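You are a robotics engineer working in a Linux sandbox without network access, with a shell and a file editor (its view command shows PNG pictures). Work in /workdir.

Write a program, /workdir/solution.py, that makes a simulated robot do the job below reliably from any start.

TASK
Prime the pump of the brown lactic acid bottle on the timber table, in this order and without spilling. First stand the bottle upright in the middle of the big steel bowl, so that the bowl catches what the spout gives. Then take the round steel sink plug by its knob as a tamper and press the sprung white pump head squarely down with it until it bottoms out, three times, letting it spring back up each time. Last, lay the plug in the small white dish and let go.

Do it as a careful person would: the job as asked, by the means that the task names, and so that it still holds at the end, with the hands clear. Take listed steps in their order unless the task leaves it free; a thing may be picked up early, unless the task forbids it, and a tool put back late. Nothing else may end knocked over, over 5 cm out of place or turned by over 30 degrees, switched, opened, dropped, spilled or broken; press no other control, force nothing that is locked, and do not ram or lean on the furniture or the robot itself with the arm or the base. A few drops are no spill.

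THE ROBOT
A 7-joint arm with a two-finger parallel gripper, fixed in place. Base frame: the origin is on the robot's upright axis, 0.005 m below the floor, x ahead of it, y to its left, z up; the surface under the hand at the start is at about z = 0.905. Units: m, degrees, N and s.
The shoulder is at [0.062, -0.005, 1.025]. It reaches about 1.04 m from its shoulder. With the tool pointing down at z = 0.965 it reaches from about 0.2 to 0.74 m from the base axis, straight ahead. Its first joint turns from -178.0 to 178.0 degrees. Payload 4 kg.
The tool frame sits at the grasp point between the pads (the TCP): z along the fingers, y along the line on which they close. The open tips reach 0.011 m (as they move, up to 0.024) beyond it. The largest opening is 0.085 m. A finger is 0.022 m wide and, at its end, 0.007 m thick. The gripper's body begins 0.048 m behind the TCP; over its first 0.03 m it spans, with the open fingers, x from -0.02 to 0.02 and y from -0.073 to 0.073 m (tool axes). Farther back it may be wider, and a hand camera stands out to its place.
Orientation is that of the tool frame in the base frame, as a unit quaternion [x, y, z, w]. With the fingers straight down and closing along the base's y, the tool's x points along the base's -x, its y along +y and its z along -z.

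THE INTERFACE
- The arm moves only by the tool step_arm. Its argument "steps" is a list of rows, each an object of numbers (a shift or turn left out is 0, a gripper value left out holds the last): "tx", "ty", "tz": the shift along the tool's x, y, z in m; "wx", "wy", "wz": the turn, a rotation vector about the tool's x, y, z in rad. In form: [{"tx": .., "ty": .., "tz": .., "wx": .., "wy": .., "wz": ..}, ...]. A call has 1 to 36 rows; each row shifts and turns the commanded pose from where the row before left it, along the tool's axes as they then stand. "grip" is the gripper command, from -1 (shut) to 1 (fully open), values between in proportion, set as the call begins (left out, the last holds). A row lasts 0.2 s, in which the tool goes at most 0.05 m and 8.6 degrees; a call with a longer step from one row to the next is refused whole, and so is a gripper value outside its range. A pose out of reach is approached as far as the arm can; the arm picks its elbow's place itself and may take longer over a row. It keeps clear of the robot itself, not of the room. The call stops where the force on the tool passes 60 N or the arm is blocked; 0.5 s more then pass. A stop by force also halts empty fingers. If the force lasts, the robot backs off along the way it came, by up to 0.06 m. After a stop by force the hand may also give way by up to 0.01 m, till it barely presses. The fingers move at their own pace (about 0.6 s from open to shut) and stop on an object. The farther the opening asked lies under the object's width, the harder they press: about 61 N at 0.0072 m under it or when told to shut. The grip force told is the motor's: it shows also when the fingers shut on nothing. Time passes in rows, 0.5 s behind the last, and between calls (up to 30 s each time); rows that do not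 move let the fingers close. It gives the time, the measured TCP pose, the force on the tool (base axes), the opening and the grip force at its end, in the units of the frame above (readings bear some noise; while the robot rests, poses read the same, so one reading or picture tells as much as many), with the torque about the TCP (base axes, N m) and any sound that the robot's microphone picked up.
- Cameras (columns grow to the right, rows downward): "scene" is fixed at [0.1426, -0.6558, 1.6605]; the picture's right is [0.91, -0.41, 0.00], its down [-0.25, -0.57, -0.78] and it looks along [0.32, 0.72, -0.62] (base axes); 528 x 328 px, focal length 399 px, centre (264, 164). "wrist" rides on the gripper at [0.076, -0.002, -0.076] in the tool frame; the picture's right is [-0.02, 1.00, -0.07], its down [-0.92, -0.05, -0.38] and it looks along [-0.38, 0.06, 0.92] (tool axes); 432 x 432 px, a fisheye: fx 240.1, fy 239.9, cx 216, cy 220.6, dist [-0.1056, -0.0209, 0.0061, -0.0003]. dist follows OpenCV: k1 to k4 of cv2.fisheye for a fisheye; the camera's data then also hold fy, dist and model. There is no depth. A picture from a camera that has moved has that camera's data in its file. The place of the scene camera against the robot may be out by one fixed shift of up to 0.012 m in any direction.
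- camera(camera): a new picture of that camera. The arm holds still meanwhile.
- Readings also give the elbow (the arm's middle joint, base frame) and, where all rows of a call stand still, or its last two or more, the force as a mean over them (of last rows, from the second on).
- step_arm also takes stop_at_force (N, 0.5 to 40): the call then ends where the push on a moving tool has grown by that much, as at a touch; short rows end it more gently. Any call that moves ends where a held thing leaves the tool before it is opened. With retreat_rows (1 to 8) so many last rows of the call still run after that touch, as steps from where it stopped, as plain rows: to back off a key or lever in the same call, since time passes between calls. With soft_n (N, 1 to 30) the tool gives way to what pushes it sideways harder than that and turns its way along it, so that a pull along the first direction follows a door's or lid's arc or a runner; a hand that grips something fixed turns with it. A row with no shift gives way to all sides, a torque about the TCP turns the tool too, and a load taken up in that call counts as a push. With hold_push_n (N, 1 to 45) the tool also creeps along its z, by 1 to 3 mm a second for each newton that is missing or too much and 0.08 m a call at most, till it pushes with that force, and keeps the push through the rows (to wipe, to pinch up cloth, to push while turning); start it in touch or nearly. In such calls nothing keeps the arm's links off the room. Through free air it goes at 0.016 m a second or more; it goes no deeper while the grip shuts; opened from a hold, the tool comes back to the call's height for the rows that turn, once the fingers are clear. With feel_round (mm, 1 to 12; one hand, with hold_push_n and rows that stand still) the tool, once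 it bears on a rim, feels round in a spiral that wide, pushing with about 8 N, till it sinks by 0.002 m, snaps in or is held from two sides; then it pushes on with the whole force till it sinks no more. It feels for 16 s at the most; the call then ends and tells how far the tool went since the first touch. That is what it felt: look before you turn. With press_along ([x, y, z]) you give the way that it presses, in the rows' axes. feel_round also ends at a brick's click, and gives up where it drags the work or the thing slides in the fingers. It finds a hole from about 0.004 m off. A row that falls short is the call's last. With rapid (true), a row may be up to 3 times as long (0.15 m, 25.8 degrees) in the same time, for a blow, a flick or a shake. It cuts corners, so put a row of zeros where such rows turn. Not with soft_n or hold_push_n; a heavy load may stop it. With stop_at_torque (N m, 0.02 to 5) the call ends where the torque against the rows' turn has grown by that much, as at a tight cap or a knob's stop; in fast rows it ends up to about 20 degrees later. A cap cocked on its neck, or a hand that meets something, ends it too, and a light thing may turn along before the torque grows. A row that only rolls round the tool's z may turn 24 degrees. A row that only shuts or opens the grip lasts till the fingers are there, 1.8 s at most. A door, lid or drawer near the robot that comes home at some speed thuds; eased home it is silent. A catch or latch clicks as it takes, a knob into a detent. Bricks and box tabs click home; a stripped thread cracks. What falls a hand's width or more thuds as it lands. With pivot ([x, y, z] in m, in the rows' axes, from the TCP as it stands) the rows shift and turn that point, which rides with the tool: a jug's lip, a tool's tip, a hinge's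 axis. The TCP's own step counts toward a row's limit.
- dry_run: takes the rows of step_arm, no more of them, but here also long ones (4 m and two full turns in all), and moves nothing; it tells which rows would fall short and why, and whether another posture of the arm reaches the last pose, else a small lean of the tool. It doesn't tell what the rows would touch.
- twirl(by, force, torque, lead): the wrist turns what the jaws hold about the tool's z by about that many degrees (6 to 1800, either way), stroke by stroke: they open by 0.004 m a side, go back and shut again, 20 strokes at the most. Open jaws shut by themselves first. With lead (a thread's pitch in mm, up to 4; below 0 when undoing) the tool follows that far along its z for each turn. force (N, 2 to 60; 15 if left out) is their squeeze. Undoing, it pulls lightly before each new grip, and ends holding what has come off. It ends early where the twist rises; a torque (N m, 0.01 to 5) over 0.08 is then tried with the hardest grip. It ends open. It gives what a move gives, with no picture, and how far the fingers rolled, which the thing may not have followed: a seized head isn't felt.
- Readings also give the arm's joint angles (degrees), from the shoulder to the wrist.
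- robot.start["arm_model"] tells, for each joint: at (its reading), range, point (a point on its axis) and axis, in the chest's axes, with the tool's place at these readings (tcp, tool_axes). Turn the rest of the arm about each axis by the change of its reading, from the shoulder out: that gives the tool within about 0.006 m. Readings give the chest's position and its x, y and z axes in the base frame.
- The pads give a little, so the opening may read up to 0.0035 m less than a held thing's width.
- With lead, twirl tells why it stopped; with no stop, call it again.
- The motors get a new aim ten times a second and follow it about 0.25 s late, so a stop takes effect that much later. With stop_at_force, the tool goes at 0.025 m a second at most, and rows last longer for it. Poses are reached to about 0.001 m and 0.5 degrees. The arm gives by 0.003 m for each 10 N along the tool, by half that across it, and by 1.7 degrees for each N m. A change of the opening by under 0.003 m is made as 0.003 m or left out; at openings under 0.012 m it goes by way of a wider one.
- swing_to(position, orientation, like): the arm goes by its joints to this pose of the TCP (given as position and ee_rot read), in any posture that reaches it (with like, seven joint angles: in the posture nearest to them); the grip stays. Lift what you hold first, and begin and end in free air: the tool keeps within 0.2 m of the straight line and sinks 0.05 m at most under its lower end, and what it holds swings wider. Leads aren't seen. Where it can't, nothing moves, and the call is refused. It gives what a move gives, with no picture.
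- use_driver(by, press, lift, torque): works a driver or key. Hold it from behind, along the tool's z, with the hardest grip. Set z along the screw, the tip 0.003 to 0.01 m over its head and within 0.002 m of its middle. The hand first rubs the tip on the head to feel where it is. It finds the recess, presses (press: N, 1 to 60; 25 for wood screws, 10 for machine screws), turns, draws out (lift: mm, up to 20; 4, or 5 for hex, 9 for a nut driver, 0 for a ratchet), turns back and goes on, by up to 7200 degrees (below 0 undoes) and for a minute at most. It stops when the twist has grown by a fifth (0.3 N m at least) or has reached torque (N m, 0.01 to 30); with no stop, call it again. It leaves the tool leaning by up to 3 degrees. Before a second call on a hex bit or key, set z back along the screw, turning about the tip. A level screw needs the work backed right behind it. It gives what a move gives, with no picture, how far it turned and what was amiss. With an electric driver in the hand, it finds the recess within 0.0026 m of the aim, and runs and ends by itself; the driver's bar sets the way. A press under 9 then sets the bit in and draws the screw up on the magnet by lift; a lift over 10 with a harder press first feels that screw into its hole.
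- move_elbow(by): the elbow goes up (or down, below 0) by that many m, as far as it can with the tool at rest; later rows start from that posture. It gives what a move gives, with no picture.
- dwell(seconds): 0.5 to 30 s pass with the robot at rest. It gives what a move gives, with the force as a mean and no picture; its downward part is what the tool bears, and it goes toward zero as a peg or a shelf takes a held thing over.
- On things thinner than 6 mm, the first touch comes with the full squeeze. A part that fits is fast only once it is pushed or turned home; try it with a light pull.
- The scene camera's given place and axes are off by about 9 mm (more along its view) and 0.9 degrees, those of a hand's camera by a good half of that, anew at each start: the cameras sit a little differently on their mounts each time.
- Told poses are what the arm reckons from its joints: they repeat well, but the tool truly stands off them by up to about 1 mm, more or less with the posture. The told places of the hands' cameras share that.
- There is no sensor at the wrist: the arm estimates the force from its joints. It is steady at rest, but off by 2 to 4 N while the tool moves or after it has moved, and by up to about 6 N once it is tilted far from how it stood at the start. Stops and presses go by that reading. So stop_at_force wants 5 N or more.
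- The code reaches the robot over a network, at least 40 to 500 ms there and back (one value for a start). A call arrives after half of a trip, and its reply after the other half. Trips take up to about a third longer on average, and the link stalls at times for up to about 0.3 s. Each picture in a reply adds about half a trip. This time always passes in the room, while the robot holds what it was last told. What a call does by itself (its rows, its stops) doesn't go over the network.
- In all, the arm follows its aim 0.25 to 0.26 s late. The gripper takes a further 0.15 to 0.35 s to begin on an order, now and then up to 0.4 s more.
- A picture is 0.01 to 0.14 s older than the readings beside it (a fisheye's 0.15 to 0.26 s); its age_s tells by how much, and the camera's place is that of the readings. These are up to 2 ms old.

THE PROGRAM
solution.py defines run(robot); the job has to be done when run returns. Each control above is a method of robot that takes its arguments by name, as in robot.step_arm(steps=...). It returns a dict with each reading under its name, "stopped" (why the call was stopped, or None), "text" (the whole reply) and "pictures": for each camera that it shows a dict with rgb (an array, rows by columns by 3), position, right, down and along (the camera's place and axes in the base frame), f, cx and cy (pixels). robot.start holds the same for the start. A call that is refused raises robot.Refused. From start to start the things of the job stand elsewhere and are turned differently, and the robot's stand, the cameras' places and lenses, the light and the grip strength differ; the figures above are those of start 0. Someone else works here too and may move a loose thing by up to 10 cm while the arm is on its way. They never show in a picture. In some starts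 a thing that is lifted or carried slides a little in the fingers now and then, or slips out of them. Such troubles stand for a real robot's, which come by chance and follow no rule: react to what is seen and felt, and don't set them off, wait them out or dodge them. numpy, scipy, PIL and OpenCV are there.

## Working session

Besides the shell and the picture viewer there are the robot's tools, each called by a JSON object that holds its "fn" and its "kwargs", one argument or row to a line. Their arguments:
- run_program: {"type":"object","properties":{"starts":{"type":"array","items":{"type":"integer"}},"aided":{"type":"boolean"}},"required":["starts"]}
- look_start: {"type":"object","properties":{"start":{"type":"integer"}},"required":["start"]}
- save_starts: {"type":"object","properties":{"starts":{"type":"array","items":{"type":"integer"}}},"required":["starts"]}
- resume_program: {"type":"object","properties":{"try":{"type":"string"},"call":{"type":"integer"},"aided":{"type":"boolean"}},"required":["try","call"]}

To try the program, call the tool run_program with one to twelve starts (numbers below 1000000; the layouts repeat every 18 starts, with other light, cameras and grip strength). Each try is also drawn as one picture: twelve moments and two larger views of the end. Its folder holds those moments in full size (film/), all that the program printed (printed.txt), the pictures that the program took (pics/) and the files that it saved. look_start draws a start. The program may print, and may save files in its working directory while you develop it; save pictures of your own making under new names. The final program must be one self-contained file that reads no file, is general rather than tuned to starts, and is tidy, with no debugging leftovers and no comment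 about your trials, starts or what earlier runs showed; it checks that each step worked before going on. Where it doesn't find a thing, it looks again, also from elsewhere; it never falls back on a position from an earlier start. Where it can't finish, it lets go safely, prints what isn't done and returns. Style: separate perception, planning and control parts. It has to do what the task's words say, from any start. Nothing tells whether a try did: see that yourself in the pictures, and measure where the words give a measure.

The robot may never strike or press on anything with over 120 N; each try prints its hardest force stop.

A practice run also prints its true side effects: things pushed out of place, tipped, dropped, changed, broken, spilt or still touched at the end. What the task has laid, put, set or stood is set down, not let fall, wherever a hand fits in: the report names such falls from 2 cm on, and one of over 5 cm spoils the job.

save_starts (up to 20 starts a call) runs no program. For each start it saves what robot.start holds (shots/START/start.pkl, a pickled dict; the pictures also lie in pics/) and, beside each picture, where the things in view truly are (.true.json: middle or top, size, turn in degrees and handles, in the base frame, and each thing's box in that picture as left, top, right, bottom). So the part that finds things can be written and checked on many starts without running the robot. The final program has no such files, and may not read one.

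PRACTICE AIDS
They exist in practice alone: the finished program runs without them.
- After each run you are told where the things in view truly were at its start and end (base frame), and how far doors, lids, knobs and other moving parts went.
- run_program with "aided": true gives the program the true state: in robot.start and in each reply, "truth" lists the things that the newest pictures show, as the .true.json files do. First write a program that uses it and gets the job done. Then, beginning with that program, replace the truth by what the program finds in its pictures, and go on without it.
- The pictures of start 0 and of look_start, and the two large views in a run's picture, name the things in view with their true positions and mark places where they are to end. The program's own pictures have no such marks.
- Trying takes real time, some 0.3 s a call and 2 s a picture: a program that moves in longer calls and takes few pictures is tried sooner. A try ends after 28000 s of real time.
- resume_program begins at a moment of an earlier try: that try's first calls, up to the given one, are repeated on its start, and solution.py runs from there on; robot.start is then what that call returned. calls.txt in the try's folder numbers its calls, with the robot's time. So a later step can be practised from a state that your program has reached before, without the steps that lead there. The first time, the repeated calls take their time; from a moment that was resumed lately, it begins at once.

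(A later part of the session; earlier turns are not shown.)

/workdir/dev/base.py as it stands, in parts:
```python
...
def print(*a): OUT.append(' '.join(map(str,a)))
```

```bash
cd /workdir && sed -n 1,420p dev/p2_rest.py
```

```text
# ------------------------------------------------------------------------------------------------
# Planning
# ------------------------------------------------------------------------------------------------

@dataclass(frozen=True)
class Grip:
    """How a thing is handled: the bottle by the pump's fixed collar, the plug by its knob."""
    height: float       # of the gripped part over the foot
    width: float        # of the gripped part
    opening: float      # of the fingers on their way to and from it
    carry: float        # height of the foot over the table while it is carried
    slack: float        # how far it may slide down in the fingers


GRIPS = {BOTTLE: Grip(0.1165, 0.036, 0.07, 0.165, 0.013),
         PLUG: Grip(0.0232, 0.021, 0.045, 0.195, 0.012)}
SEAT_HEIGHT = {BOWL: 0.004, DISH: 0.0195}       # where the bottle and the plug come to rest
STOPS_OVER_SEAT = {BOWL: (0.115, 0.06, 0.02), DISH: (0.055, 0.018)}
STOPS_OVER_GRIP = (0.09, 0.05, 0.025, 0.0)
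PAD_DEPTH = 0.012           # a gripped part lies this far beyond the TCP
NOMINAL_TABLE = 0.90        # only for the first search; the true height is measured
CLEAR_HEIGHT = 0.22         # over the table, for the empty hand
SWING_HEIGHT = 0.28
LEANS = (20, 24, 27, 30)    # of the hand away from the robot; the camera then looks straight down
PEEK_ASIDE = {BOTTLE: 0.09, BOWL: 0.0, DISH: 0.1}   # a load stays this far off to be seen past
SEARCH_MIDDLE = np.array([0.55, 0.0, 0.0])
SEARCH_SPREAD = 0.75
SURVEYS = ((0.39, 0.36, (48, 24, 0, -24)),      # radius, height and headings of the hand
           (0.31, 0.32, (-35, -10, 15, 40, 62)),
           (0.54, 0.30, (55, 33, 11, -11, -33)))
CALIBRATION_VIEWS = ((0, 20, 0, 0.24),          # turn, lean, roll, camera's height over the pump
                     (50, 20, 20, 0.18), (0, 0, 0, 0.16), (-60, 20, -20, 0.18), (0, 45, 0, 0.18))


def hand_rotation(heading, lean, roll=0.0):
    """Fingers down and leaning toward the heading, with the camera on that side."""
    return (Rotation.from_euler("z", heading, degrees=True) * Rotation.from_quat([1, 0, 0, 0])
            * Rotation.from_euler("YX", [lean, roll], degrees=True))


def ahead(heading):
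    return np.array([np.cos(np.radians(heading)), np.sin(np.radians(heading)), 0.0])


def pose_with(tool_point, place, rotation):
    """The pose that brings a point of the tool frame to a place."""
    return Pose(place - rotation.apply(tool_point), rotation)


def between(a, b, part):
    turn = (b.rotation * a.rotation.inv()).as_rotvec()
    return Pose(a.position + part * (b.position - a.position),
                Rotation.from_rotvec(part * turn) * a.rotation)


class Planner:
    """Chooses poses of the hand that suit the arm and leave room for the things around."""

    def __init__(self, start, pose):
        model = start["arm_model"]
        shoulder, elbow, wrist = np.array(model["point"])[[1, 3, 5]]
        self.shoulder = shoulder + start["chest position"]
        self.arm_length = np.linalg.norm(elbow - shoulder) + np.linalg.norm(wrist - elbow)
        self.hand_length = np.linalg.norm(model["tcp"] - wrist)
        self.camera = pose.to_tool(start["pictures"]["wrist"]["position"])

    def heading_to(self, place):
        x, y, _ = place - self.shoulder
        return np.degrees(np.arctan2(y, x))

    def plain_posture(self, pose):
        """Joint angles with the elbow up and the arm in one plane."""
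        return [float(self.heading_to(pose.position)), 10, 0, 75, 0, 75, 0]

    def reaches(self, pose):
        stretch = np.linalg.norm(pose.to_base([0, 0, -self.hand_length]) - self.shoulder)
        return 0.36 < stretch / self.arm_length < 0.97

    def lean_for(self, *places):
        """The least lean with which the TCP gets to all of the places."""
        return next((lean for lean in LEANS if all(
            self.reaches(Pose(place, hand_rotation(self.heading_to(place), lean)))
            for place in places)), LEANS[-1])

    def within_reach(self, pose):
        """The pose, drawn toward the robot as far as needed."""
        back = -ahead(self.heading_to(pose.position))
        options = [pose.shifted(by * back) for by in np.arange(0, 0.3, 0.01)]
        return next(filter(self.reaches, options), pose)

    def survey(self, index, table):
        radius, height, headings = SURVEYS[index]
        return [Pose(self.shoulder + radius * ahead(heading), hand_rotation(heading, LEANS[0]))
                .at_height(table + height) for heading in headings]

    def calibration(self, bottle):
        heading = self.heading_to(bottle.foot)
        return [self.within_reach(pose_with(self.camera, bottle.point(PUMP_TOP) + height * UP,
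                                            hand_rotation(heading + turn, lean, roll)))
                for turn, lean, roll, height in CALIBRATION_VIEWS]

    def overhead(self, place, z):
        """The empty hand at height z, with the camera over the place."""
        rotation = hand_rotation(self.heading_to(place), LEANS[0])
        return self.within_reach(pose_with(self.camera, place, rotation).at_height(z))

    def peek(self, place, side, aside, z, lean):
        """The loaded hand at height z, so far aside from the place toward a side."""
        spot = place + (side - place) * aside / max(level_distance(side, place), 0.01)
        return self.within_reach(
            Pose(spot, hand_rotation(self.heading_to(spot), lean)).at_height(z))

    def roomy_rotation(self, view, place, lean, bowl, spout=None):
        """The hand's rotation at a place that keeps its flanks clear of other things.

        With a spout, the fingers stay on either side of it.
        """
        liked = self.heading_to(place if spout is None else bowl.foot)
        turns = np.arange(-90, 91, 10)
        rotations = [hand_rotation(liked + turn, lean) for turn in turns]
        flank = list(itertools.product((-0.025, 0, 0.025), (-0.075, -0.06, 0.06, 0.075),
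                                       (-0.07, -0.04)))
        flanks = np.array([place + rotation.apply(flank) for rotation in rotations])
        cost = clutter(view, flanks) + 0.25 * (turns / 60) ** 2
        radius, height = bowl.rings[0]
        off_rim = np.abs(np.linalg.norm((flanks - bowl.foot)[..., :2], axis=2) - radius)
        low = flanks[..., 2] < bowl.foot[2] + height + 0.02
        cost += 100 * (low * np.maximum(0.015 - off_rim, 0)).max(axis=1)
        cost += [0 if self.reaches(Pose(place, rotation))
                 and self.reaches(Pose(place + 0.12 * UP, rotation)) else 5
                 for rotation in rotations]
        if spout is not None:
            cost += [0 if abs(ahead(liked + turn) @ spout) > np.cos(np.radians(25)) else 3
                     for turn in turns]
        return rotations[int(np.argmin(cost))]


# ------------------------------------------------------------------------------------------------
# Control
# ------------------------------------------------------------------------------------------------

ROW_TIME = 0.2
ROW_TURN = 8.0
ROWS_PER_CALL = 34
STILL_ROWS = [{"tx": 0.0}] * 2
FREE_SPEED, CARRY_SPEED, NEAR_SPEED, TOUCH_SPEED = 0.22, 0.12, 0.025, 0.008
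BUMP_FORCE, TOUCH_FORCE, PRESS_LIMIT = 7.0, 5.5, 50.0


class Arm:
    """Moves the tool to poses of the base frame. Aim is the pose that is commanded."""

    def __init__(self, robot):
        self.robot = robot
        self.state = robot.start
        self.aim = self.pose

    @property
    def pose(self):
        return Pose(np.array(self.state["position"]), Rotation.from_quat(self.state["ee_rot"]))

    @property
    def opening(self):
        return self.state["opening"]

    @property
    def upward_force(self):
        return self.state.get("mean force", self.state["wrist_force"])[2]

    @property
    def twisted(self):
        return abs(self.state["joint angles"][2]) > 35

    def picture(self):
        return self.robot.camera(camera="wrist")["pictures"]["wrist"]

    def grip(self, opening):
        command = float(np.clip(2 * opening / 0.085 - 1, -1, 1))
        self.state = self.robot.step_arm(steps=STILL_ROWS * 2, grip=command)

    def _rows(self, path):
        rows = []
        for a, b in zip([self.aim] + path, path):
            step = [*a.to_tool(b.position), *(a.rotation.inv() * b.rotation).as_rotvec()]
            rows.append(dict(zip(("tx", "ty", "tz", "wx", "wy", "wz"), map(float, step))))
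        return rows

    def _line(self, target, speed):
        """Poses for the rows of a straight move; a fast one begins and ends gently."""
        turn = np.degrees((target.rotation * self.aim.rotation.inv()).magnitude())
        rows = max(np.linalg.norm(target.position - self.aim.position) / (speed * ROW_TIME),
                   turn / ROW_TURN, 1)
        paces = [1.0] * int(np.ceil(rows))
        if speed > NEAR_SPEED:
            paces = [0.3, 0.7] + paces[1:] + [0.7, 0.3]
        return [between(self.aim, target, part) for part in np.cumsum(paces) / sum(paces)]

    def follow(self, path, **stops):
        """Go through the poses, a row for each. False if the arm was stopped or fell short."""
        for first in range(0, len(path), ROWS_PER_CALL):
            part = path[first:first + ROWS_PER_CALL]
            self.state = self.robot.step_arm(steps=self._rows(part) + STILL_ROWS, **stops)
            if self.state["stopped"] or "out of reach" in self.state["text"]:
                self.aim = self.pose
                return False
            self.aim = part[-1]
        return True

    def move(self, target, speed, **stops):
        """Go straight to a pose in free air. False if the arm did not get there."""
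        arrived = self.follow(self._line(target, speed), **stops)
        self.aim = between(self.aim, self.pose, 0.4)
        return arrived

    def can_go_straight(self, target):
        reply = self.robot.dry_run(steps=self._rows([target]))
        return "short by" not in reply["text"]

    def swing(self, target, posture):
        try:
            self.state = self.robot.swing_to(position=target.position.tolist(), like=posture,
                                             orientation=target.rotation.as_quat().tolist())
        except self.robot.Refused:
            return False
        self.aim = self.pose
        return not self.state["stopped"] and self.move(target, NEAR_SPEED)

    def feel_toward(self, target, speed, force):
        """Go toward a pose until something is in the way, and tell whether something was.

        The force reading wanders while the arm moves, so a stop counts only if the tool gets no
        farther at the next try.
        """
        for attempt in range(5):
            before = self.pose.position
            if self.move(target, speed if attempt == 0 else TOUCH_SPEED, stop_at_force=force):
                return False
            if attempt > 0 and np.linalg.norm(self.pose.position - before) < 0.002:
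                break
        return True

    def press_home(self, contact):
        """Press straight down until the tool sinks no more, then come back the same way.

        Contact is the pose where the touch is expected. The arm's give under the load is steered
        out, so that the tool neither tilts nor drags. Tells whether the stroke bottomed out.
        """
        path = [self.aim]
        rest = self.upward_force
        touch = contact.position[2]
        readings = []
        bottomed = False
        force = depth = 0.0
        while not bottomed and force < PRESS_LIMIT and depth < PUMP_TRAVEL + 0.018:
            error = (contact.position - self.pose.position) * [1, 1, 0]
            tilt = (contact.rotation * self.pose.rotation.inv()).as_rotvec()
            step = 0.002 if force > 35 else 0.003 if depth > 0.6 * PUMP_TRAVEL else 0.005
            path.append(Pose(self.aim.position + 0.6 * error - step * UP,
                             Rotation.from_rotvec(0.8 * tilt) * self.aim.rotation))
            if len(path) > 60 or not self.follow(path[-1:]):
                self.move(path[0], NEAR_SPEED)
                return False
            z, force = self.pose.position[2], self.upward_force - rest
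            if force > 4:
                touch = max(touch, z + 0.002)
            depth = touch - z
            stalled = any(force - f > 7 and height - z < 0.0006 for height, f in readings)
            bottomed = depth > 0.6 * PUMP_TRAVEL and (stalled or force >= PRESS_LIMIT)
            readings.append((z, force))
        self.follow(path[-2::-1])
        return bottomed


# ------------------------------------------------------------------------------------------------
# The job
# ------------------------------------------------------------------------------------------------

STROKES = 3
MOST_SETBACKS = 10
MOVED = 0.005           # a thing seen this far from where it was has been moved
WELL_CENTRED = 0.007    # the bottle's distance from the bowl's middle once it is set down
STILL_CAUGHT = 0.012    # up to this distance the spout is over the bowl


class Setback(Exception):
    """A step went wrong in a way that a fresh attempt can mend."""


@dataclass
class Load:
    """What the fingers hold."""
    thing: Thing        # as it stood before it was lifted
    taken_at: Pose
    lean: float
    foot: np.ndarray    # in the tool frame

    @property
    def slide(self):
        return self.thing.foot[2] - self.taken_at.to_base(self.foot)[2]


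class Job:
    """Runs the steps in their order and checks each of them."""

    def __init__(self, robot):
        self.arm = Arm(robot)
        self.planner = Planner(robot.start, self.arm.pose)
        self.mount = np.zeros(6)
        self.cast = np.ones(3)
        self.table = NOMINAL_TABLE
        self.things = {}
        self.load = None
        self.bottle_stands = False
        self.strokes = 0
        self.plug_laid = False

    def steps_left(self):
        steps = ((self.bottle_stands, self.stand_bottle, "standing the bottle in the bowl"),
                 (self.strokes == STROKES, self.prime_pump,
                  f"{STROKES - self.strokes} of the {STROKES} pump strokes"),
                 (self.plug_laid, self.lay_plug, "laying the plug in the dish"))
        return [(step, words) for done, step, words in steps if not done]

    def work(self):
        setbacks = 0
        while self.steps_left():
            step = self.steps_left()[0][0] if self.things else self.measure_scene
            try:
                step()
            except Setback as setback:
                setbacks += 1
                if setbacks > MOST_SETBACKS:
                    raise Trouble(setback) from setback
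                print(f"Trying again: {setback}.")

    # Steps

    def measure_scene(self):
        """Find the things, then view the pump from several sides to calibrate the hand camera."""
        groups = self.survey()
        self.mount, self.table, things, _ = adjust(groups, self.mount)
        bottle, bowl = things[:2]
        far_sightings = len(groups[0])
        for pose in [self.planner.overhead(bowl.foot, self.table + SWING_HEIGHT),
                     *self.planner.calibration(bottle)]:
            self.arm.move(pose, FREE_SPEED)
            view = self.look()
            for group, thing in zip(groups, things):
                if level_distance(view.origin, thing.foot) < view.origin[2] - self.table:
                    seen = confirm(view, thing, free_height=True)
                    group += [seen] if seen else search(view, thing, 0.015, free_height=True)[:1]
            self.mount, self.table, things, misfits = adjust(groups, self.mount)
        if len(groups[0]) < far_sightings + 4 or max(itertools.chain(*misfits)) > 2.5:
            self.mount, self.table = np.zeros(6), NOMINAL_TABLE
            raise Setback("the views of the table do not agree")
        self.things = {thing.shape: thing.at([*thing.foot[:2], self.table]) for thing in things}

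    def stand_bottle(self):
        self.pick(BOTTLE)
        self.set_down_in(BOWL)
        self.inspect_bottle(WELL_CENTRED)

    def prime_pump(self):
        self.pick(PLUG)
        bottle = self.inspect_bottle(STILL_CAUGHT)
        while self.strokes < STROKES:
            rotation = hand_rotation(self.planner.heading_to(bottle.foot), self.load.lean)
            contact = pose_with(self.load.foot, bottle.point(PUMP_TOP), rotation)
            self.go(contact.shifted(0.03 * UP))
            self.go(contact.shifted(0.012 * UP))
            if not self.arm.press_home(contact):
                raise Setback("the pump head did not bottom out")
            self.strokes += 1
            bottle = self.inspect_bottle(STILL_CAUGHT)
            if not any(head_is_up(self.look(), bottle) for _ in range(4)):
                raise Trouble("the pump head has not sprung back up")

    def lay_plug(self):
        self.pick(PLUG)
        self.set_down_in(DISH)
        for height in (0.15, CLEAR_HEIGHT, SWING_HEIGHT):
            self.go(self.planner.within_reach(self.arm.aim.at_height(self.table + height)))
            if plug_shows_in(self.look(), self.things[DISH]):
                break
        else:
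            raise Setback("the plug does not show in the dish")
        self.plug_laid = True
        self.inspect_bottle(STILL_CAUGHT)

    # Looking

    def look(self):
        """A new view. It brings the place of a held thing up to date and then leaves that out."""
        view = View(self.arm.picture(), self.arm.pose, self.arm.opening, self.mount, self.cast)
        if self.load:
            expected = self.load.thing.at(view.pose.to_base(self.load.foot))
            slides = (0, 0.006) if self.grips_right_part() else np.arange(0, 0.05, 0.008)
            over_dish = level_distance(expected.foot, self.things[DISH].foot) < 0.06
            held = None if over_dish else sight_held(view, expected, slides)
            if held:
                self.load.foot = view.pose.to_tool(held.foot)
            view.hide(held or expected)
        return view

    def survey(self):
        """Sightings of the bottle, the bowl, the plug and the dish from high over the table."""
        views = []
        for index in range(len(SURVEYS)):
            poses = self.planner.survey(index, self.table)
            any(self.swing(pose) for pose in poses)
            self.cast = self.cast * self.look().colour_cast()
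            for pose in poses:
                self.arm.move(pose, FREE_SPEED)
                views.append(self.look())
            found = {shape: agreeing_sightings(views, Thing(shape, SEARCH_MIDDLE + self.table * UP),
                                               SEARCH_SPREAD)
                     for shape in (BOTTLE, BOWL, PLUG, DISH)}
            missing = [shape.name for shape, group in found.items() if len(group) < 2]
```

```bash
cd /workdir && sed -n 420,640p dev/p2_rest.py; cat dev/p3_debug.py; cat dev/show.sh; cat dev/slides.py; ls runs | tail -30
```

```text
            missing = [shape.name for shape, group in found.items() if len(group) < 2]
            if not missing:
                return list(found.values())
        raise Trouble(f"the {' and the '.join(missing)} could not be found")

    def look_for(self, shape, place):
        """A view from high over a place. On its way to the dish, a load stays over the table."""
        if self.load:
            side = self.things[BOWL].foot if shape is DISH else self.planner.shoulder
            self.travel(self.planner.peek(place, side, PEEK_ASIDE[shape], self.clear_height(),
                                          self.load.lean))
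        else:
            self.travel(self.planner.overhead(place, self.table + SWING_HEIGHT))
        return self.look()

    def guesses(self, thing):
        """The thing where it was last seen, then its likes around there, then farther off."""
        yield thing
        nearby = [(thing.foot + 0.07 * side, 0.16) for side in (np.zeros(3), *level_directions(3))]
        afar = [(pose.position, 0.4) for pose in self.planner.survey(2, self.table)]
        for place, spread in nearby + afar:
            view = self.look_for(thing.shape, place)
            for seen in search(view, thing.at([*place[:2], thing.foot[2]]), spread)[:2]:
                yield seen.thing

    def locate(self, shape):
        """The thing as a view from over it shows it, and that view."""
        for guess in self.guesses(self.things[shape]):
            view = self.look_for(shape, guess.foot)
            seen = confirm(view, guess)
            if seen:
                self.things[shape] = seen.thing
                return seen.thing, view
        raise Trouble(f"the {shape.name} could not be found again")

    def recheck(self, shape):
        """The thing as a new view shows it, provided that it has stayed where it was."""
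        thing = self.things[shape]
        view = self.look()
        seen = fit_outline(view, thing)
        if not seen or seen.support < 0.4 or level_distance(seen.thing.foot, thing.foot) > MOVED:
            raise Setback(f"the {shape.name} does not show where it was")
        self.things[shape] = seen.thing
        return seen.thing

    def inspect_bottle(self, tolerance):
        """The bottle, once it is seen upright in the middle of the bowl."""
        bottle, view = self.locate(BOTTLE)
        upright = not leans(view, bottle)
        view.hide(bottle)
        seen = confirm(view, self.things[BOWL])
        bowl = self.things[BOWL] = seen.thing if seen else self.locate(BOWL)[0]
        self.bottle_stands = upright and level_distance(bottle.foot, bowl.foot) < tolerance
        if not self.bottle_stands:
            raise Setback("the bottle is not upright in the middle of the bowl")
        return bottle

    # Moving

    def clear_height(self):
        """The TCP's height at which the hand and its load pass over everything."""
        if self.load is None:
            return self.table + CLEAR_HEIGHT
        hang = -self.load.taken_at.rotation.apply(self.load.foot)[2]
        return self.table + GRIPS[self.load.thing.shape].carry + hang

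    def swing(self, pose):
        return self.arm.swing(pose, self.planner.plain_posture(pose))

    def go(self, pose):
        arrived = self.arm.move(pose, CARRY_SPEED if self.load else FREE_SPEED)
        self.check_hold()
        if not arrived:
            raise Setback("the arm did not get where it was sent")

    def rise(self):
        """Go straight up to the clear height, drawing in only where the reach ends."""
        for z in (self.table + 0.15, self.clear_height()):
            if self.arm.aim.position[2] < z - 0.005:
                self.arm.move(self.planner.within_reach(self.arm.aim.at_height(z)), CARRY_SPEED)
                self.check_hold()

    def travel(self, pose):
        """Go over the things to a high pose, untwisting the arm where it needs that."""
        self.rise()
        if not self.arm.can_go_straight(pose):
            high = self.planner.within_reach(self.arm.aim.at_height(self.clear_height() + 0.06))
            self.arm.move(high, CARRY_SPEED)
            self.swing(high)
        self.go(pose)

    def creep(self, pose):
        """Go slowly to a pose near things, stopping at a touch."""
        touched = self.arm.feel_toward(pose, NEAR_SPEED, BUMP_FORCE)
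        self.check_hold()
        if touched:
            raise Setback("the hand met something on its way down")

    # Handling

    def grips_right_part(self):
        thing = self.load.thing
        return abs(self.arm.opening - GRIPS[thing.shape].width * thing.scale) < 0.0036

    def holds_well(self):
        return (self.load is not None and self.grips_right_part()
                and self.load.slide < GRIPS[self.load.thing.shape].slack)

    def check_hold(self):
        if self.load and not self.holds_well():
            raise Setback(f"the {self.load.thing.shape.name} has slipped in or out of the fingers")

    def pick(self, shape):
        """Come down on the thing in stages, looking at each, then grip and lift it."""
        if self.holds_well() and self.load.thing.shape is shape:
            return
        self.free_hand()
        grip = GRIPS[shape]
        thing, view = self.locate(shape)
        if self.arm.twisted:
            self.swing(self.arm.aim)
        bowl = self.things[BOWL]
        lean = self.planner.lean_for(bowl.foot + 0.25 * UP, thing.point(grip.height) + 0.12 * UP,
                                     self.things[DISH].foot + 0.15 * UP)
        spout = spout_direction(view, thing) if shape is BOTTLE else None
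        view.hide(thing)
        rotation = self.planner.roomy_rotation(view, thing.point(grip.height), lean, bowl, spout)
        self.arm.grip(grip.opening)
        for height in STOPS_OVER_GRIP:
            pose = pose_with([0, 0, PAD_DEPTH], thing.point(grip.height) + height * UP, rotation)
            if height == STOPS_OVER_GRIP[0]:
                self.travel(self.planner.within_reach(pose.at_height(self.clear_height())))
                self.go(pose)
            else:
                self.creep(pose)
            thing = self.recheck(shape)
        self.arm.grip(0.0)
        self.load = Load(thing, self.arm.pose, lean, self.arm.pose.to_tool(thing.foot) * [1, 0, 1])
        self.check_hold()
        self.go(self.arm.aim.shifted(0.03 * UP))
        self.look()
        self.check_hold()

    def set_down_in(self, shape):
        """Lower the load into the middle of the bowl or dish until that bears it, and let go."""
        vessel, view = self.locate(shape)
        rotation = hand_rotation(self.planner.heading_to(vessel.foot), self.load.lean)
        if shape is DISH:
            view.hide(vessel)
            knob = vessel.point(SEAT_HEIGHT[DISH] + GRIPS[PLUG].height)
            rotation = self.planner.roomy_rotation(view, knob, self.load.lean, self.things[BOWL])

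        def over_seat(height):
            return pose_with(self.load.foot, vessel.point(SEAT_HEIGHT[shape]) + height * UP, rotation)

        self.go(self.planner.within_reach(over_seat(0.125)))
        for height in STOPS_OVER_SEAT[shape]:
            self.creep(over_seat(height))
            vessel = self.recheck(shape)
        self.arm.move(over_seat(STOPS_OVER_SEAT[shape][-1] - 0.004), NEAR_SPEED)
        borne = self.arm.feel_toward(over_seat(-0.025), TOUCH_SPEED, TOUCH_FORCE)
        if not borne:
            raise Setback(f"the {shape.name} was not felt under the {self.load.thing.shape.name}")
        self.let_go(vessel.point(SEAT_HEIGHT[shape])[2])

    def let_go(self, support):
        """Open the fingers round a load that rests at the height of support, and draw them off."""
        thing = self.load.thing
        self.things[thing.shape] = thing.at([*self.arm.pose.to_base(self.load.foot)[:2], support])
        self.load = None
        self.arm.grip(GRIPS[thing.shape].opening)
        self.arm.move(self.arm.aim.shifted(0.06 * UP), CARRY_SPEED)

    def free_hand(self):
        """Put whatever the fingers still hold back where it was taken, and lift the hand clear."""
        if self.load:
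            load = self.load
            if self.arm.opening > 0.005:
                self.put_back()
            away = level_distance(self.arm.pose.position, load.taken_at.position) > 0.02
            self.let_go(self.table if away else load.thing.foot[2])
        self.rise()

    def put_back(self):
        home = self.load.taken_at
        if level_distance(self.arm.pose.position, home.position) > 0.005:
            for pose in (self.arm.aim, home):
                self.arm.move(self.planner.within_reach(pose.at_height(self.clear_height())),
                              CARRY_SPEED)
        self.look()
        lowest = home.position[2] + max(self.load.slide, 0) + 0.002
        if self.grips_right_part() or self.load.thing.shape is PLUG:
            if self.arm.pose.position[2] > lowest + 0.015:
                self.arm.feel_toward(home.at_height(lowest + 0.01), NEAR_SPEED, BUMP_FORCE)
            self.arm.feel_toward(home.shifted(-0.02 * UP), TOUCH_SPEED, TOUCH_FORCE)
        else:
            # The fingers have the pump head, and bearing down on it would work the pump.
            lowest = max(lowest, home.position[2] + 0.025)
            if self.arm.pose.position[2] > lowest:
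                self.arm.move(home.at_height(lowest), TOUCH_SPEED, stop_at_force=TOUCH_FORCE)


def run(robot):
    job = Job(robot)
    try:
        job.work()
        print("Done: the bottle stands in the bowl, its pump is primed and the plug is in the dish.")
    except (Trouble, robot.Refused) as trouble:
        left = ", ".join(words for _, words in job.steps_left()) or "the last check"
        print(f"Stopped: {trouble}. Not done: {left}.")
        job.free_hand()


# ---- development logging
import pickle as _pickle, inspect as _inspect
_run = run
class _Spy:
    def __init__(s, robot): s.r=robot; s.start=robot.start; s.Refused=robot.Refused; s.out=[]; s.log=[]; s.last=robot.start
    def __getattr__(s, name):
        def call(**kw):
            r=getattr(s.r,name)(**kw)
            f=_inspect.currentframe().f_back; st=[]; job=None
            while f:
                if isinstance(f.f_locals.get('self'),Job): job=f.f_locals['self']; st.append(f.f_code.co_name)
                f=f.f_back
            tag='/'.join(x for x in st[::-1] if x!='work')
            if name=='camera':
                r2=dict(r); r2['state']={k:v for k,v in s.last.items() if k!='pictures'}; r2['tag']=tag
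                r2['job']=dict(mount=job.mount,table=job.table,things={k.name:(t.foot,t.scale) for k,t in job.things.items()},load=job.load and (job.load.thing.shape.name,job.load.foot))
                s.out.append(f"PIC {len(s.log)} {tag} "+' '.join(f"{k.name}{np.round(t.foot,4).tolist()}" for k,t in job.things.items())+(f" load{np.round(job.load.foot*1e3,1).tolist()} slide {job.load.slide*1e3:.1f}" if job.load else '')); s.log.append(r2)
            elif name=='dry_run': s.out.append('dry '+r['text'][:100].replace('\n',' '))
            else:
                s.last=r
                s.out.append(f"{name[:5]} {tag} t{r['clock']} {r['position']} q{r['ee_rot']} F{r.get('mean force',r['wrist_force'])} o{r['opening']} g{r['gripper_force']} J{np.round(r['joint angles']).astype(int).tolist()} {(r['stopped'] or '')[:50]} "+' '.join(f'{k}:{v}' for k,v in r.items() if 'reach' in k or 'sound' in k or 'hear' in k))
            return r
        return call
def run(robot):
    spy=_Spy(robot)
    try: _run(spy)
    finally:
        _pickle.dump(spy.log,open('log.pkl','wb')); open('out.txt','w').write('\n'.join(spy.out)+'\n')
#!/bin/bash
# usage: show.sh run pattern before after
grep -v '^dry' /workdir/runs/$1/out.txt | sed -e 's/ q\[[^]]*\]//' -e 's/ bowl\[[^]]*\]//' -e 's/ dish\[[^]]*\]//' -e 's/ J\[[^]]*\]//' | cut -c1-210 | grep -B${3:-3} -A${4:-3} -- "$2"
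import re,sys,glob,itertools
for f in sorted(glob.glob(f'/workdir/runs/{sys.argv[1]}*/out.txt')):
    T=open(f).read().split('\n'); op=[];bot=[];cur=[];dish='';bowl='';tab=None;g=0;Fb=[];gz=0
    for l in T:
        if l.startswith('PIC'):
            m=re.search(r'bowl\[[^,]*,[^,]*, ([\d.]+)',l); tab=float(m.group(1)) if m else tab; continue
        m=re.match(r'\S+ (\S+) t\S+ \[[^,]*,[^,]*, ([\d.]+)\].* F\[[^,]*,[^,]*, ([-\d.]+)\] o([\d.]+) g([\d.]+)',l)
        if not m: continue
        tag=m.group(1); z,F,o,gg=map(float,m.groups()[1:])
        if gg>10 and o<.025 and not tag.startswith('stand'): op.append(round(o*1e3,1)); g=gg
        if re.fullmatch(r'prime_pump(/stroke)?',tag): cur.append((z,F))
        elif cur:
            zb=min(cur)[0]; bot.append(round((zb-tab)*1e3-181,1)); Fb.append((round(min(F for z,F in cur if z<zb+.0004)),round(max(F for z,F in cur)))); cur=[]
        if tag=='lay_plug/set_down_in': dish=round((z-tab)*1e3-54,1)
        if tag=='stand_bottle/set_down_in': bowl=round((z-tab)*1e3-132.5,1)
    print(f.split('/')[3][9:],'g',round(g),'bowl',bowl,[k for k,_ in itertools.groupby(op)],bot[:5],'dish',dish,Fb[:1],'BLOCKED' if any('blocked' in l for l in T) else '','THUD' if any('thud' in l for l in T) else '')
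006_start29
006_start32
006_start34
008_start36
008_start37
008_start41
009_start38
009_start39
009_start40
009_start42
009_start43
009_start44
009_start45
009_start46
009_start47
009_start48
009_start49
009_start50
010_start51
010_start52
010_start53
010_start54
010_start55
010_start56
010_start57
010_start58
010_start59
010_start60
010_start61
010_start62
```

```bash
cd /workdir && sed -n 80,112p runs/010_start55/calls.txt | cut -c1-220; ls runs/010_start55
```

```text
80 161.1 s step_arm
81 163.8 s step_arm
82 164.3 s dry_run
83 168.8 s step_arm
84 169.4 s camera
85 172.5 s step_arm
86 174.6 s step_arm
87 176.2 s step_arm
88 177.7 s step_arm
89 179.2 s step_arm
90 180.8 s step_arm
91 182.4 s step_arm
92 183.9 s step_arm
93 185.5 s step_arm
94 187.1 s step_arm
95 188.7 s step_arm
96 190.3 s step_arm
97 191.8 s step_arm
98 193.4 s step_arm
99 195.0 s step_arm
100 196.6 s step_arm
101 198.2 s step_arm
102 199.7 s step_arm
103 201.3 s step_arm
104 203.3 s step_arm
105 205.5 s step_arm
106 207.8 s step_arm
107 208.3 s dry_run
108 211.1 s step_arm
109 211.6 s camera
110 214.6 s step_arm
111 216.8 s step_arm
112 218.4 s step_arm
calls.txt
film
film.png
log.pkl
out.txt
pics
printed.txt
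solution.py
```

```bash
cd /workdir && sed -n 83,112p runs/010_start55/out.txt | sed -e 's/ q\[[^]]*\]//' -e 's/ J\[[^]]*\]//' | cut -c1-200; python3 dev/slides.py '010_' ; python3 dev/slides.py '009_'
```

```text
step_ prime_pump/inspect_bottle/locate/look_for/travel/go t168.8 [0.6451, 0.0098, 1.1234] F[-1.44, 0.65, -1.25] o0.0207 g64.9  
PIC 28 prime_pump/inspect_bottle/locate/look_for/look bottle[0.7355, 0.011, 0.8978] bowl[0.734, 0.0111, 0.8938] plug[0.4008, 0.2001, 0.8938] dish[0.4359, 0.4817, 0.8938] load[-8.4, -0.5, 32.8] slide -
step_ prime_pump/go t172.5 [0.7312, 0.0102, 1.1202] F[-1.32, 1.17, -0.31] o0.0207 g64.6  
step_ prime_pump/go t174.6 [0.7309, 0.0096, 1.1017] F[0.72, 0.7, 0.7] o0.0207 g64.7  
step_ prime_pump t176.2 [0.7306, 0.0104, 1.0967] F[0.37, 0.75, -0.6] o0.0207 g64.5  
step_ prime_pump t177.7 [0.7311, 0.0099, 1.0909] F[0.55, 0.65, -0.23] o0.0207 g64.7  
step_ prime_pump t179.2 [0.7311, 0.0101, 1.0879] F[-0.98, 1.49, 1.5] o0.0207 g64.7  
step_ prime_pump t180.8 [0.731, 0.0102, 1.0857] F[0.1, 1.69, 6.51] o0.0207 g64.7  
step_ prime_pump t182.4 [0.7312, 0.0101, 1.0842] F[-0.33, 0.99, 9.17] o0.0207 g64.9  
step_ prime_pump t183.9 [0.7311, 0.01, 1.0827] F[-0.49, 2.09, 12.46] o0.0207 g64.5  
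step_ prime_pump t185.5 [0.7315, 0.0099, 1.081] F[-1.45, 1.61, 16.59] o0.0207 g64.3  
step_ prime_pump t187.1 [0.7316, 0.0097, 1.0803] F[-1.19, 1.91, 19.02] o0.0207 g65.4  
step_ prime_pump t188.7 [0.7316, 0.0098, 1.0795] F[-0.02, 1.43, 20.46] o0.0207 g65.0  
step_ prime_pump t190.3 [0.7316, 0.0097, 1.0786] F[-1.32, 1.04, 23.39] o0.0207 g64.8  
step_ prime_pump t191.8 [0.7319, 0.0097, 1.0776] F[1.32, 0.96, 25.62] o0.0207 g64.7  
step_ prime_pump t193.4 [0.7316, 0.0098, 1.077] F[1.2, 1.28, 27.31] o0.0207 g64.6  
step_ prime_pump t195.0 [0.7318, 0.0099, 1.076] F[0.64, -0.42, 28.91] o0.0207 g64.7  
step_ prime_pump t196.6 [0.7314, 0.0101, 1.075] F[1.48, 0.27, 31.47] o0.0207 g64.7  
step_ prime_pump t198.2 [0.7311, 0.0103, 1.0743] F[0.67, -0.26, 34.26] o0.0207 g65.0  
step_ prime_pump t199.7 [0.7313, 0.0102, 1.0742] F[0.15, 1.31, 37.48] o0.0207 g65.1  
step_ prime_pump t201.3 [0.7313, 0.0101, 1.0742] F[-0.22, 1.58, 39.62] o0.0207 g64.8  
step_ prime_pump t203.3 [0.7317, 0.0099, 1.0834] F[-1.26, 1.44, 40.52] o0.0207 g63.9 stopped in row 3: the arm was blocked; the command 
step_ prime_pump t205.5 [0.7317, 0.0099, 1.0902] F[0.56, 1.22, 0.07] o0.0207 g64.4  
step_ prime_pump/inspect_bottle/locate/look_for/travel/rise t207.8 [0.7316, 0.01, 1.1165] F[0.74, 1.17, -0.74] o0.0207 g64.9  
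dry every row is in reach
step_ prime_pump/inspect_bottle/locate/look_for/travel/go t211.1 [0.645, 0.0089, 1.1195] F[0.23, 1.85, -0.04] o0.0207 g64.9  
PIC 29 prime_pump/inspect_bottle/locate/look_for/look bottle[0.7344, 0.0106, 0.8978] bowl[0.7336, 0.0108, 0.8938] plug[0.4008, 0.2001, 0.8938] dish[0.4359, 0.4817, 0.8938] load[-8.4, -0.5, 32.8] slide
step_ prime_pump/go t214.6 [0.7322, 0.0103, 1.1174] F[0.05, 1.77, 0.03] o0.0207 g64.8  
step_ prime_pump/go t216.8 [0.732, 0.01, 1.1006] F[-0.01, 0.23, -0.25] o0.0207 g64.2  
step_ prime_pump t218.4 [0.7321, 0.0099, 1.0953] F[-0.55, 0.88, 0.36] o0.0207 g65.1  
51 g 53 bowl -0.3 [20.9, 20.3, 20.0] [-1.4, -1.4, -1.6] dish -0.4 [(41, 44)]  
52 g 98 bowl 0.4 [20.3, 19.9] [-0.5, -0.4, -0.4] dish 0.4 [(31, 39)]  
53 g 36 bowl 1.3 [20.7] [0.2, -0.0, -0.0] dish -0.6 [(16, 27)]  
54 g 51 bowl -0.2 [20.1] [-0.3, -0.4, -0.5] dish -1.5 [(18, 25)]  
55 g 64 bowl 1.0 [20.7] [-0.6, -0.9, -1.1, -1.2, -1.3] dish  [(34, 41)] BLOCKED 
56 g 42 bowl 0.6 [20.3] [-0.2, -0.4, -0.4] dish -0.4 [(25, 32)]  
57 g 21 bowl 1.1 [20.0, 19.5, 20.0] [-0.4, -0.5, -0.4] dish 11.5 [(17, 29)]  
58 g 76 bowl -0.2 [20.5, 20.0] [0.1, 0.1, -0.1] dish 1.0 [(9, 18)]  
59 g 47 bowl -0.3 [20.7, 20.4, 20.1, 19.5] [-0.6, -0.7, -0.5] dish 2.9 [(26, 37)]  
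60 g 72 bowl 0.1 [20.5] [0.1, -0.1, 0.0] dish 0.5 [(29, 32)]  
61 g 24 bowl 0.8 [20.9] [-0.0, 0.3, 0.1] dish 0.7 [(15, 23)]  
62 g 92 bowl 1.0 [20.7, 20.3, 19.9] [-0.4, -0.4, 3.1] dish 14.0 [(11, 18)]  
38 g 94 bowl 0.2 [20.9, 20.4] [0.2, 0.1, 0.1] dish 0.8 [(21, 27)]  
39 g 22 bowl 0.2 [20.3, 19.9, 19.5, 19.9, 19.5, 19.9, 19.5, 19.9] [-0.7, -0.6, -0.7] dish 4.3 [(30, 36)]  
40 g 94 bowl -0.7 [20.8, 20.4] [-0.6, -0.5, -0.7] dish -0.4 [(19, 25)]  
42 g 34 bowl 0.7 [20.8, 19.9] [0.5, 0.6, 0.5] dish 0.9 [(14, 21)]  
43 g 67 bowl -0.2 [20.8, 20.4] [-0.2, -0.0, -0.3] dish 0.5 [(19, 26)]  
44 g 63 bowl 0.2 [20.8, 20.4, 19.9, 19.5, 19.9, 19.5, 19.9] [-1.6, -1.4, -1.5] dish 4.3 [(36, 41)]  
45 g 86 bowl -0.0 [20.5, 20.0] [1.5, 3.3, 3.0] dish 11.6 [(33, 38)]  
46 g 71 bowl 0.3 [20.8] [-1.0, -0.9, -0.9] dish -0.7 [(25, 34)]  
47 g 52 bowl 0.2 [20.8, 20.4, 20.0] [-0.1, 0.9, 1.1] dish 0.9 [(10, 14)]  
48 g 34 bowl 0.4 [20.3, 20.0] [0.2, 0.2, 0.2] dish 0.0 [(35, 39)]  
49 g 84 bowl -0.2 [20.7, 20.3, 19.9] [-0.2, -0.2, 6.0] dish 5.3 [(33, 41)]  
50 g 28 bowl 0.3 [20.9, 20.4, 0.0, 20.4, 20.0] [-0.1, -0.2, -0.1] dish 0.5 [(31, 37)]  THUD
```

```bash
cd /workdir && cp solution.py dev/solution_B.py && cat > solution.py <<'EOF'
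import numpy as np
from scipy.spatial.transform import Rotation
def run(robot):
    s=robot.start
    print(s['position'], s['wrist_force'], s['ee_rot'])
    R=Rotation.from_quat(s['ee_rot'])
    down=R.inv().apply([0,0,-1]).tolist()
    for n,k in ((45,5),(45,10),(45,10)):
        s=robot.step_arm(steps=[{'tx':0.0}]*k, hold_push_n=n, press_along=down)
        print(s['text'][:900]); print()
    s=robot.step_arm(steps=[{'tx':0.0}]*3)
    print(s['text'][:500]); print()
    up=-np.array(down)*0.008
    for i in range(2):
        s=robot.step_arm(steps=[dict(tx=up[0],ty=up[1],tz=up[2])]*3+[{'tx':0.0}]*2)
        print(s['text'][:500]); print()
EOF
```

```text
(no output)
```

{"fn": "resume_program", "kwargs": {
  "try": "010_start55",
  "call": 99
}}

```text
start 55: the program ran to its end; ended at 210 s after 6 calls; force stops 0; side effects: acid pump was pressed out of turn; wash sink drain1 plug is still touched; picture: runs/011_start55/film.png
truly, at the start (base frame, m): lactic acid bottle middle [0.543, -0.171, 0.955], turned -89.0 degrees; kitchen bowl top [0.734, 0.012, 0.9], turned -180.0 degrees; plug middle [0.401, 0.202, 0.909], turned -66.0 degrees; acid pump middle [0.528, -0.172, 1.041], slid to -0.0 (shut 0.0, open 0.013); weighing dish middle [0.434, 0.481, 0.908], turned 71.0 degrees; acid pump collar middle [0.543, -0.171, 0.962], turned -89.0 degrees
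truly, at the end (base frame, m): lactic acid bottle middle [0.741, 0.013, 0.959], turned -78.0 degrees; plug middle [0.737, 0.013, 1.103], turned -126.0 degrees; acid pump middle [0.727, 0.01, 1.045], slid to -0.0 (shut 0.0, open 0.013); weighing dish middle [0.434, 0.481, 0.908], turned 71.0 degrees; acid pump collar middle [0.741, 0.013, 0.966], turned -78.0 degrees; mixing bowl middle [0.739, 0.012, 0.941], turned -180.0 degrees; beer goblet middle [0.823, -0.237, 0.97], turned -170.0 degrees; coaster middle [0.823, -0.237, 0.897], turned -177.0 degrees; calibration key middle [0.686, 0.335, 0.921], slid to -0.0 (shut 0.0, open 0.002); pH meter middle [0.671, 0.326, 0.908], turned -148.0 degrees; pH meter switch middle [0.707, 0.354, 0.922], slid to 0.0 (shut 0.0, open 0.008); lid middle [0.986, 0.348, 0.965], turned -39.0 degrees
truly, parts that move: acid pump slides from 0 (shut) to 13 (open) mm: -0 at the start, -0 to 11.6 on the way, -0 at the end; calibration key slides from 0 (shut) to 2 (open) mm: -0 at the start, -0 to -0 on the way, -0 at the end; pH meter switch slides from 0 (shut) to 8 (open) mm: 0 at the start, 0 to 0 on the way, 0 at the end
e: [-1.3, 0.9, 12.1]
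mean force: [-4.98, 1.37, 32.51]
ft_torque: [-0.15, 0.26, -0.07]
opening: 0.0207
gripper_force: 64.7
joint angles: [3.5, 34.1, 5.6, 57.1, -3.9, 65.6, 2.3]
elbow: [0.296, 0.0089, 1.3731]
joints allow a turn about the tool's z of: [200.0, -190.0]
chest position: [-0.0004, -0.0, 1.0248]
chest axes: [[1.0, 0.0, 0.0005], [0.0, 1.0, 0.0], [-0.0005, 0.0, 1.0]]
stops so far: 2
stopped in row 10: the arm was blocked; the commanded pose is now the measured one

clock: 204.4
position: [0.7351, 0.01, 1.0842]
ee_rot: [0.975, 0.007, 0.221, 0.001]
wrist_force: [-1.6, 1.3, 11.3]
mean force: [-5.64, 1.74, 32.67]
ft_torque: [-0.25, 0.11, -0.11]
opening: 0.0207
gripper_force: 65.4
joint angles: [3.7, 32.8, 5.6, 60.0, -3.7, 61.8, 2.2]
elbow: [0.288, 0.009, 1.3782]
joints allow a turn about the tool's z of: [200.0, -190.0]
chest position: [-0.0005, -0.0, 1.0248]
chest axes: [[1.0, 0.0, 0.0005], [0.0, 1.0, 0.0], [-0.0005, 0.0, 1.0]]
stops so far: 3
stopped in row 10: the arm was blocked; the commanded pose is now the measured one

clock: 206.0
position: [0.7354, 0.0101, 1.0825]
ee_rot: [0.975, 0.007, 0.22, 0.0]
wrist_force: [-0.8, 1.5, 13.4]
mean force: [-0.86, 1.55, 13.37]
ft_torque: [-0.15, 0.35, 0.01]
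opening: 0.0207
gripper_force: 64.5
joint angles: [3.6, 32.9, 5.5, 60.1, -3.8, 61.7, 2.2]
elbow: [0.289, 0.0089, 1.378]
joints allow a turn about the tool's z of: [200.0, -190.0]
chest position: [-0.0003, -0.0, 1.0248]
chest axes: [[1.0, 0.0, 0.0003], [0.0, 1.0, 0.0], [-0.0003, 0.0, 1.0]]
stops so far: 3

clock: 208.0
position: [0.7341, 0.0095, 1.0968]
ee_rot: [0.976, 0.007, 0.216, 0.001]
wrist_force: [-0.5, 1.5, -0.1]
mean force: [-0.45, 1.78, -0.06]
ft_torque: [-0.32, -0.03, -0.15]
opening: 0.0207
gripper_force: 64.9
joint angles: [3.5, 32.9, 5.6, 57.2, -3.7, 65.0, 2.1]
elbow: [0.289, 0.0089, 1.378]
joints allow a turn about the tool's z of: [200.0, -190.0]
chest position: [-0.0001, 0.0001, 1.0248]
chest axes: [[1.0, 0.0, 0.0], [0.0, 1.0, 0.0], [0.0, 0.0, 1.0]]
stops so far: 3

clock: 209.9
position: [0.7321, 0.0102, 1.1209]
ee_rot: [0.976, 0.007, 0.216, 0.001]
wrist_force: [-0.9, 1.1, -0.9]
mean force: [-0.75, 1.23, -0.85]
ft_torque: [-0.21, -0.16, -0.24]
opening: 0.0207
gripper_force: 65.0
joint angles: [3.5, 32.7, 5.6, 53.2, -3.6, 69.3, 1.9]
elbow: [0.2879, 0.0091, 1.3779]
joints allow a turn about the tool's z of: [190.0, -190.0]
chest position: [-0.0001, 0.0001, 1.0248]
chest axes: [[1.0, 0.0, 0.0], [0.0, 1.0, 0.0], [0.0, 0.0, 1.0]]
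stops so far: 3
```

```bash
cd /workdir && head -40 runs/011_start55/printed.txt; cat runs/011_start55/calls.txt | tail -8; cat runs/010_start55/printed.txt
```

```text
[0.7316, 0.0101, 1.0759] [0.6, -0.5, 28.9] [0.985, 0.007, 0.174, 0.001]
clock: 197.4
position: [0.7317, 0.01, 1.0841]
ee_rot: [0.982, 0.007, 0.186, 0.0]
wrist_force: [0.5, 1.8, 10.8]
mean force: [-0.25, 0.12, 38.6]
ft_torque: [-0.23, 0.12, -0.12]
opening: 0.0207
gripper_force: 64.9
joint angles: [3.4, 35.5, 5.8, 53.7, -4.1, 69.5, 2.2]
elbow: [0.3051, 0.0091, 1.3668]
joints allow a turn about the tool's z of: [190.0, -190.0]
chest position: [-0.0005, -0.0, 1.0248]
chest axes: [[1.0, 0.0, 0.0005], [0.0, 1.0, 0.0], [-0.0005, 0.0, 1.0]]
stops so far: 1
stopped in row 5: the arm was blocked; the commanded pose is now the measured one

clock: 200.9
position: [0.7327, 0.0101, 1.083]
ee_rot: [0.979, 0.007, 0.203, 0.0]
wrist_force: [-1.3, 0.9, 12.1]
mean force: [-4.98, 1.37, 32.51]
ft_torque: [-0.15, 0.26, -0.07]
opening: 0.0207
gripper_force: 64.7
joint angles: [3.5, 34.1, 5.6, 57.1, -3.9, 65.6, 2.3]
elbow: [0.296, 0.0089, 1.3731]
joints allow a turn about the tool's z of: [200.0, -190.0]
chest position: [-0.0004, -0.0, 1.0248]
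chest axes: [[1.0, 0.0, 0.0005], [0.0, 1.0, 0.0], [-0.0005, 0.0, 1.0]]
stops so far: 2
stopped in row 10: the arm was blocked; the commanded pose is now the measured one

clock: 204.4
position: [0.7351, 0.01, 1.0842]
ee_rot: [0.975, 0.007, 0.221, 0.001]
wrist_force: [-1.6, 1.3, 11.3]
mean force: [-5.64, 1.74, 32.67]
ft_torque: [-0.25, 0.11, -0.11]
opening: 0.0207
98 193.4 s step_arm
99 195.0 s step_arm
100 197.4 s step_arm
101 200.9 s step_arm
102 204.4 s step_arm
103 206.0 s step_arm
104 208.0 s step_arm
105 209.9 s step_arm
Trying again: the pump head did not bottom out.
Trying again: the pump head did not bottom out.
Trying again: the pump head did not bottom out.
Trying again: the pump head did not bottom out.
Trying again: the pump head did not bottom out.
Trying again: the pump head did not bottom out.
Trying again: the pump head did not bottom out.
Trying again: the pump head did not bottom out.
Trying again: the pump head did not bottom out.
Trying again: the pump head did not bottom out.
Stopped: the pump head did not bottom out. Not done: 1 of the 3 pump strokes, laying the plug in the dish.
```

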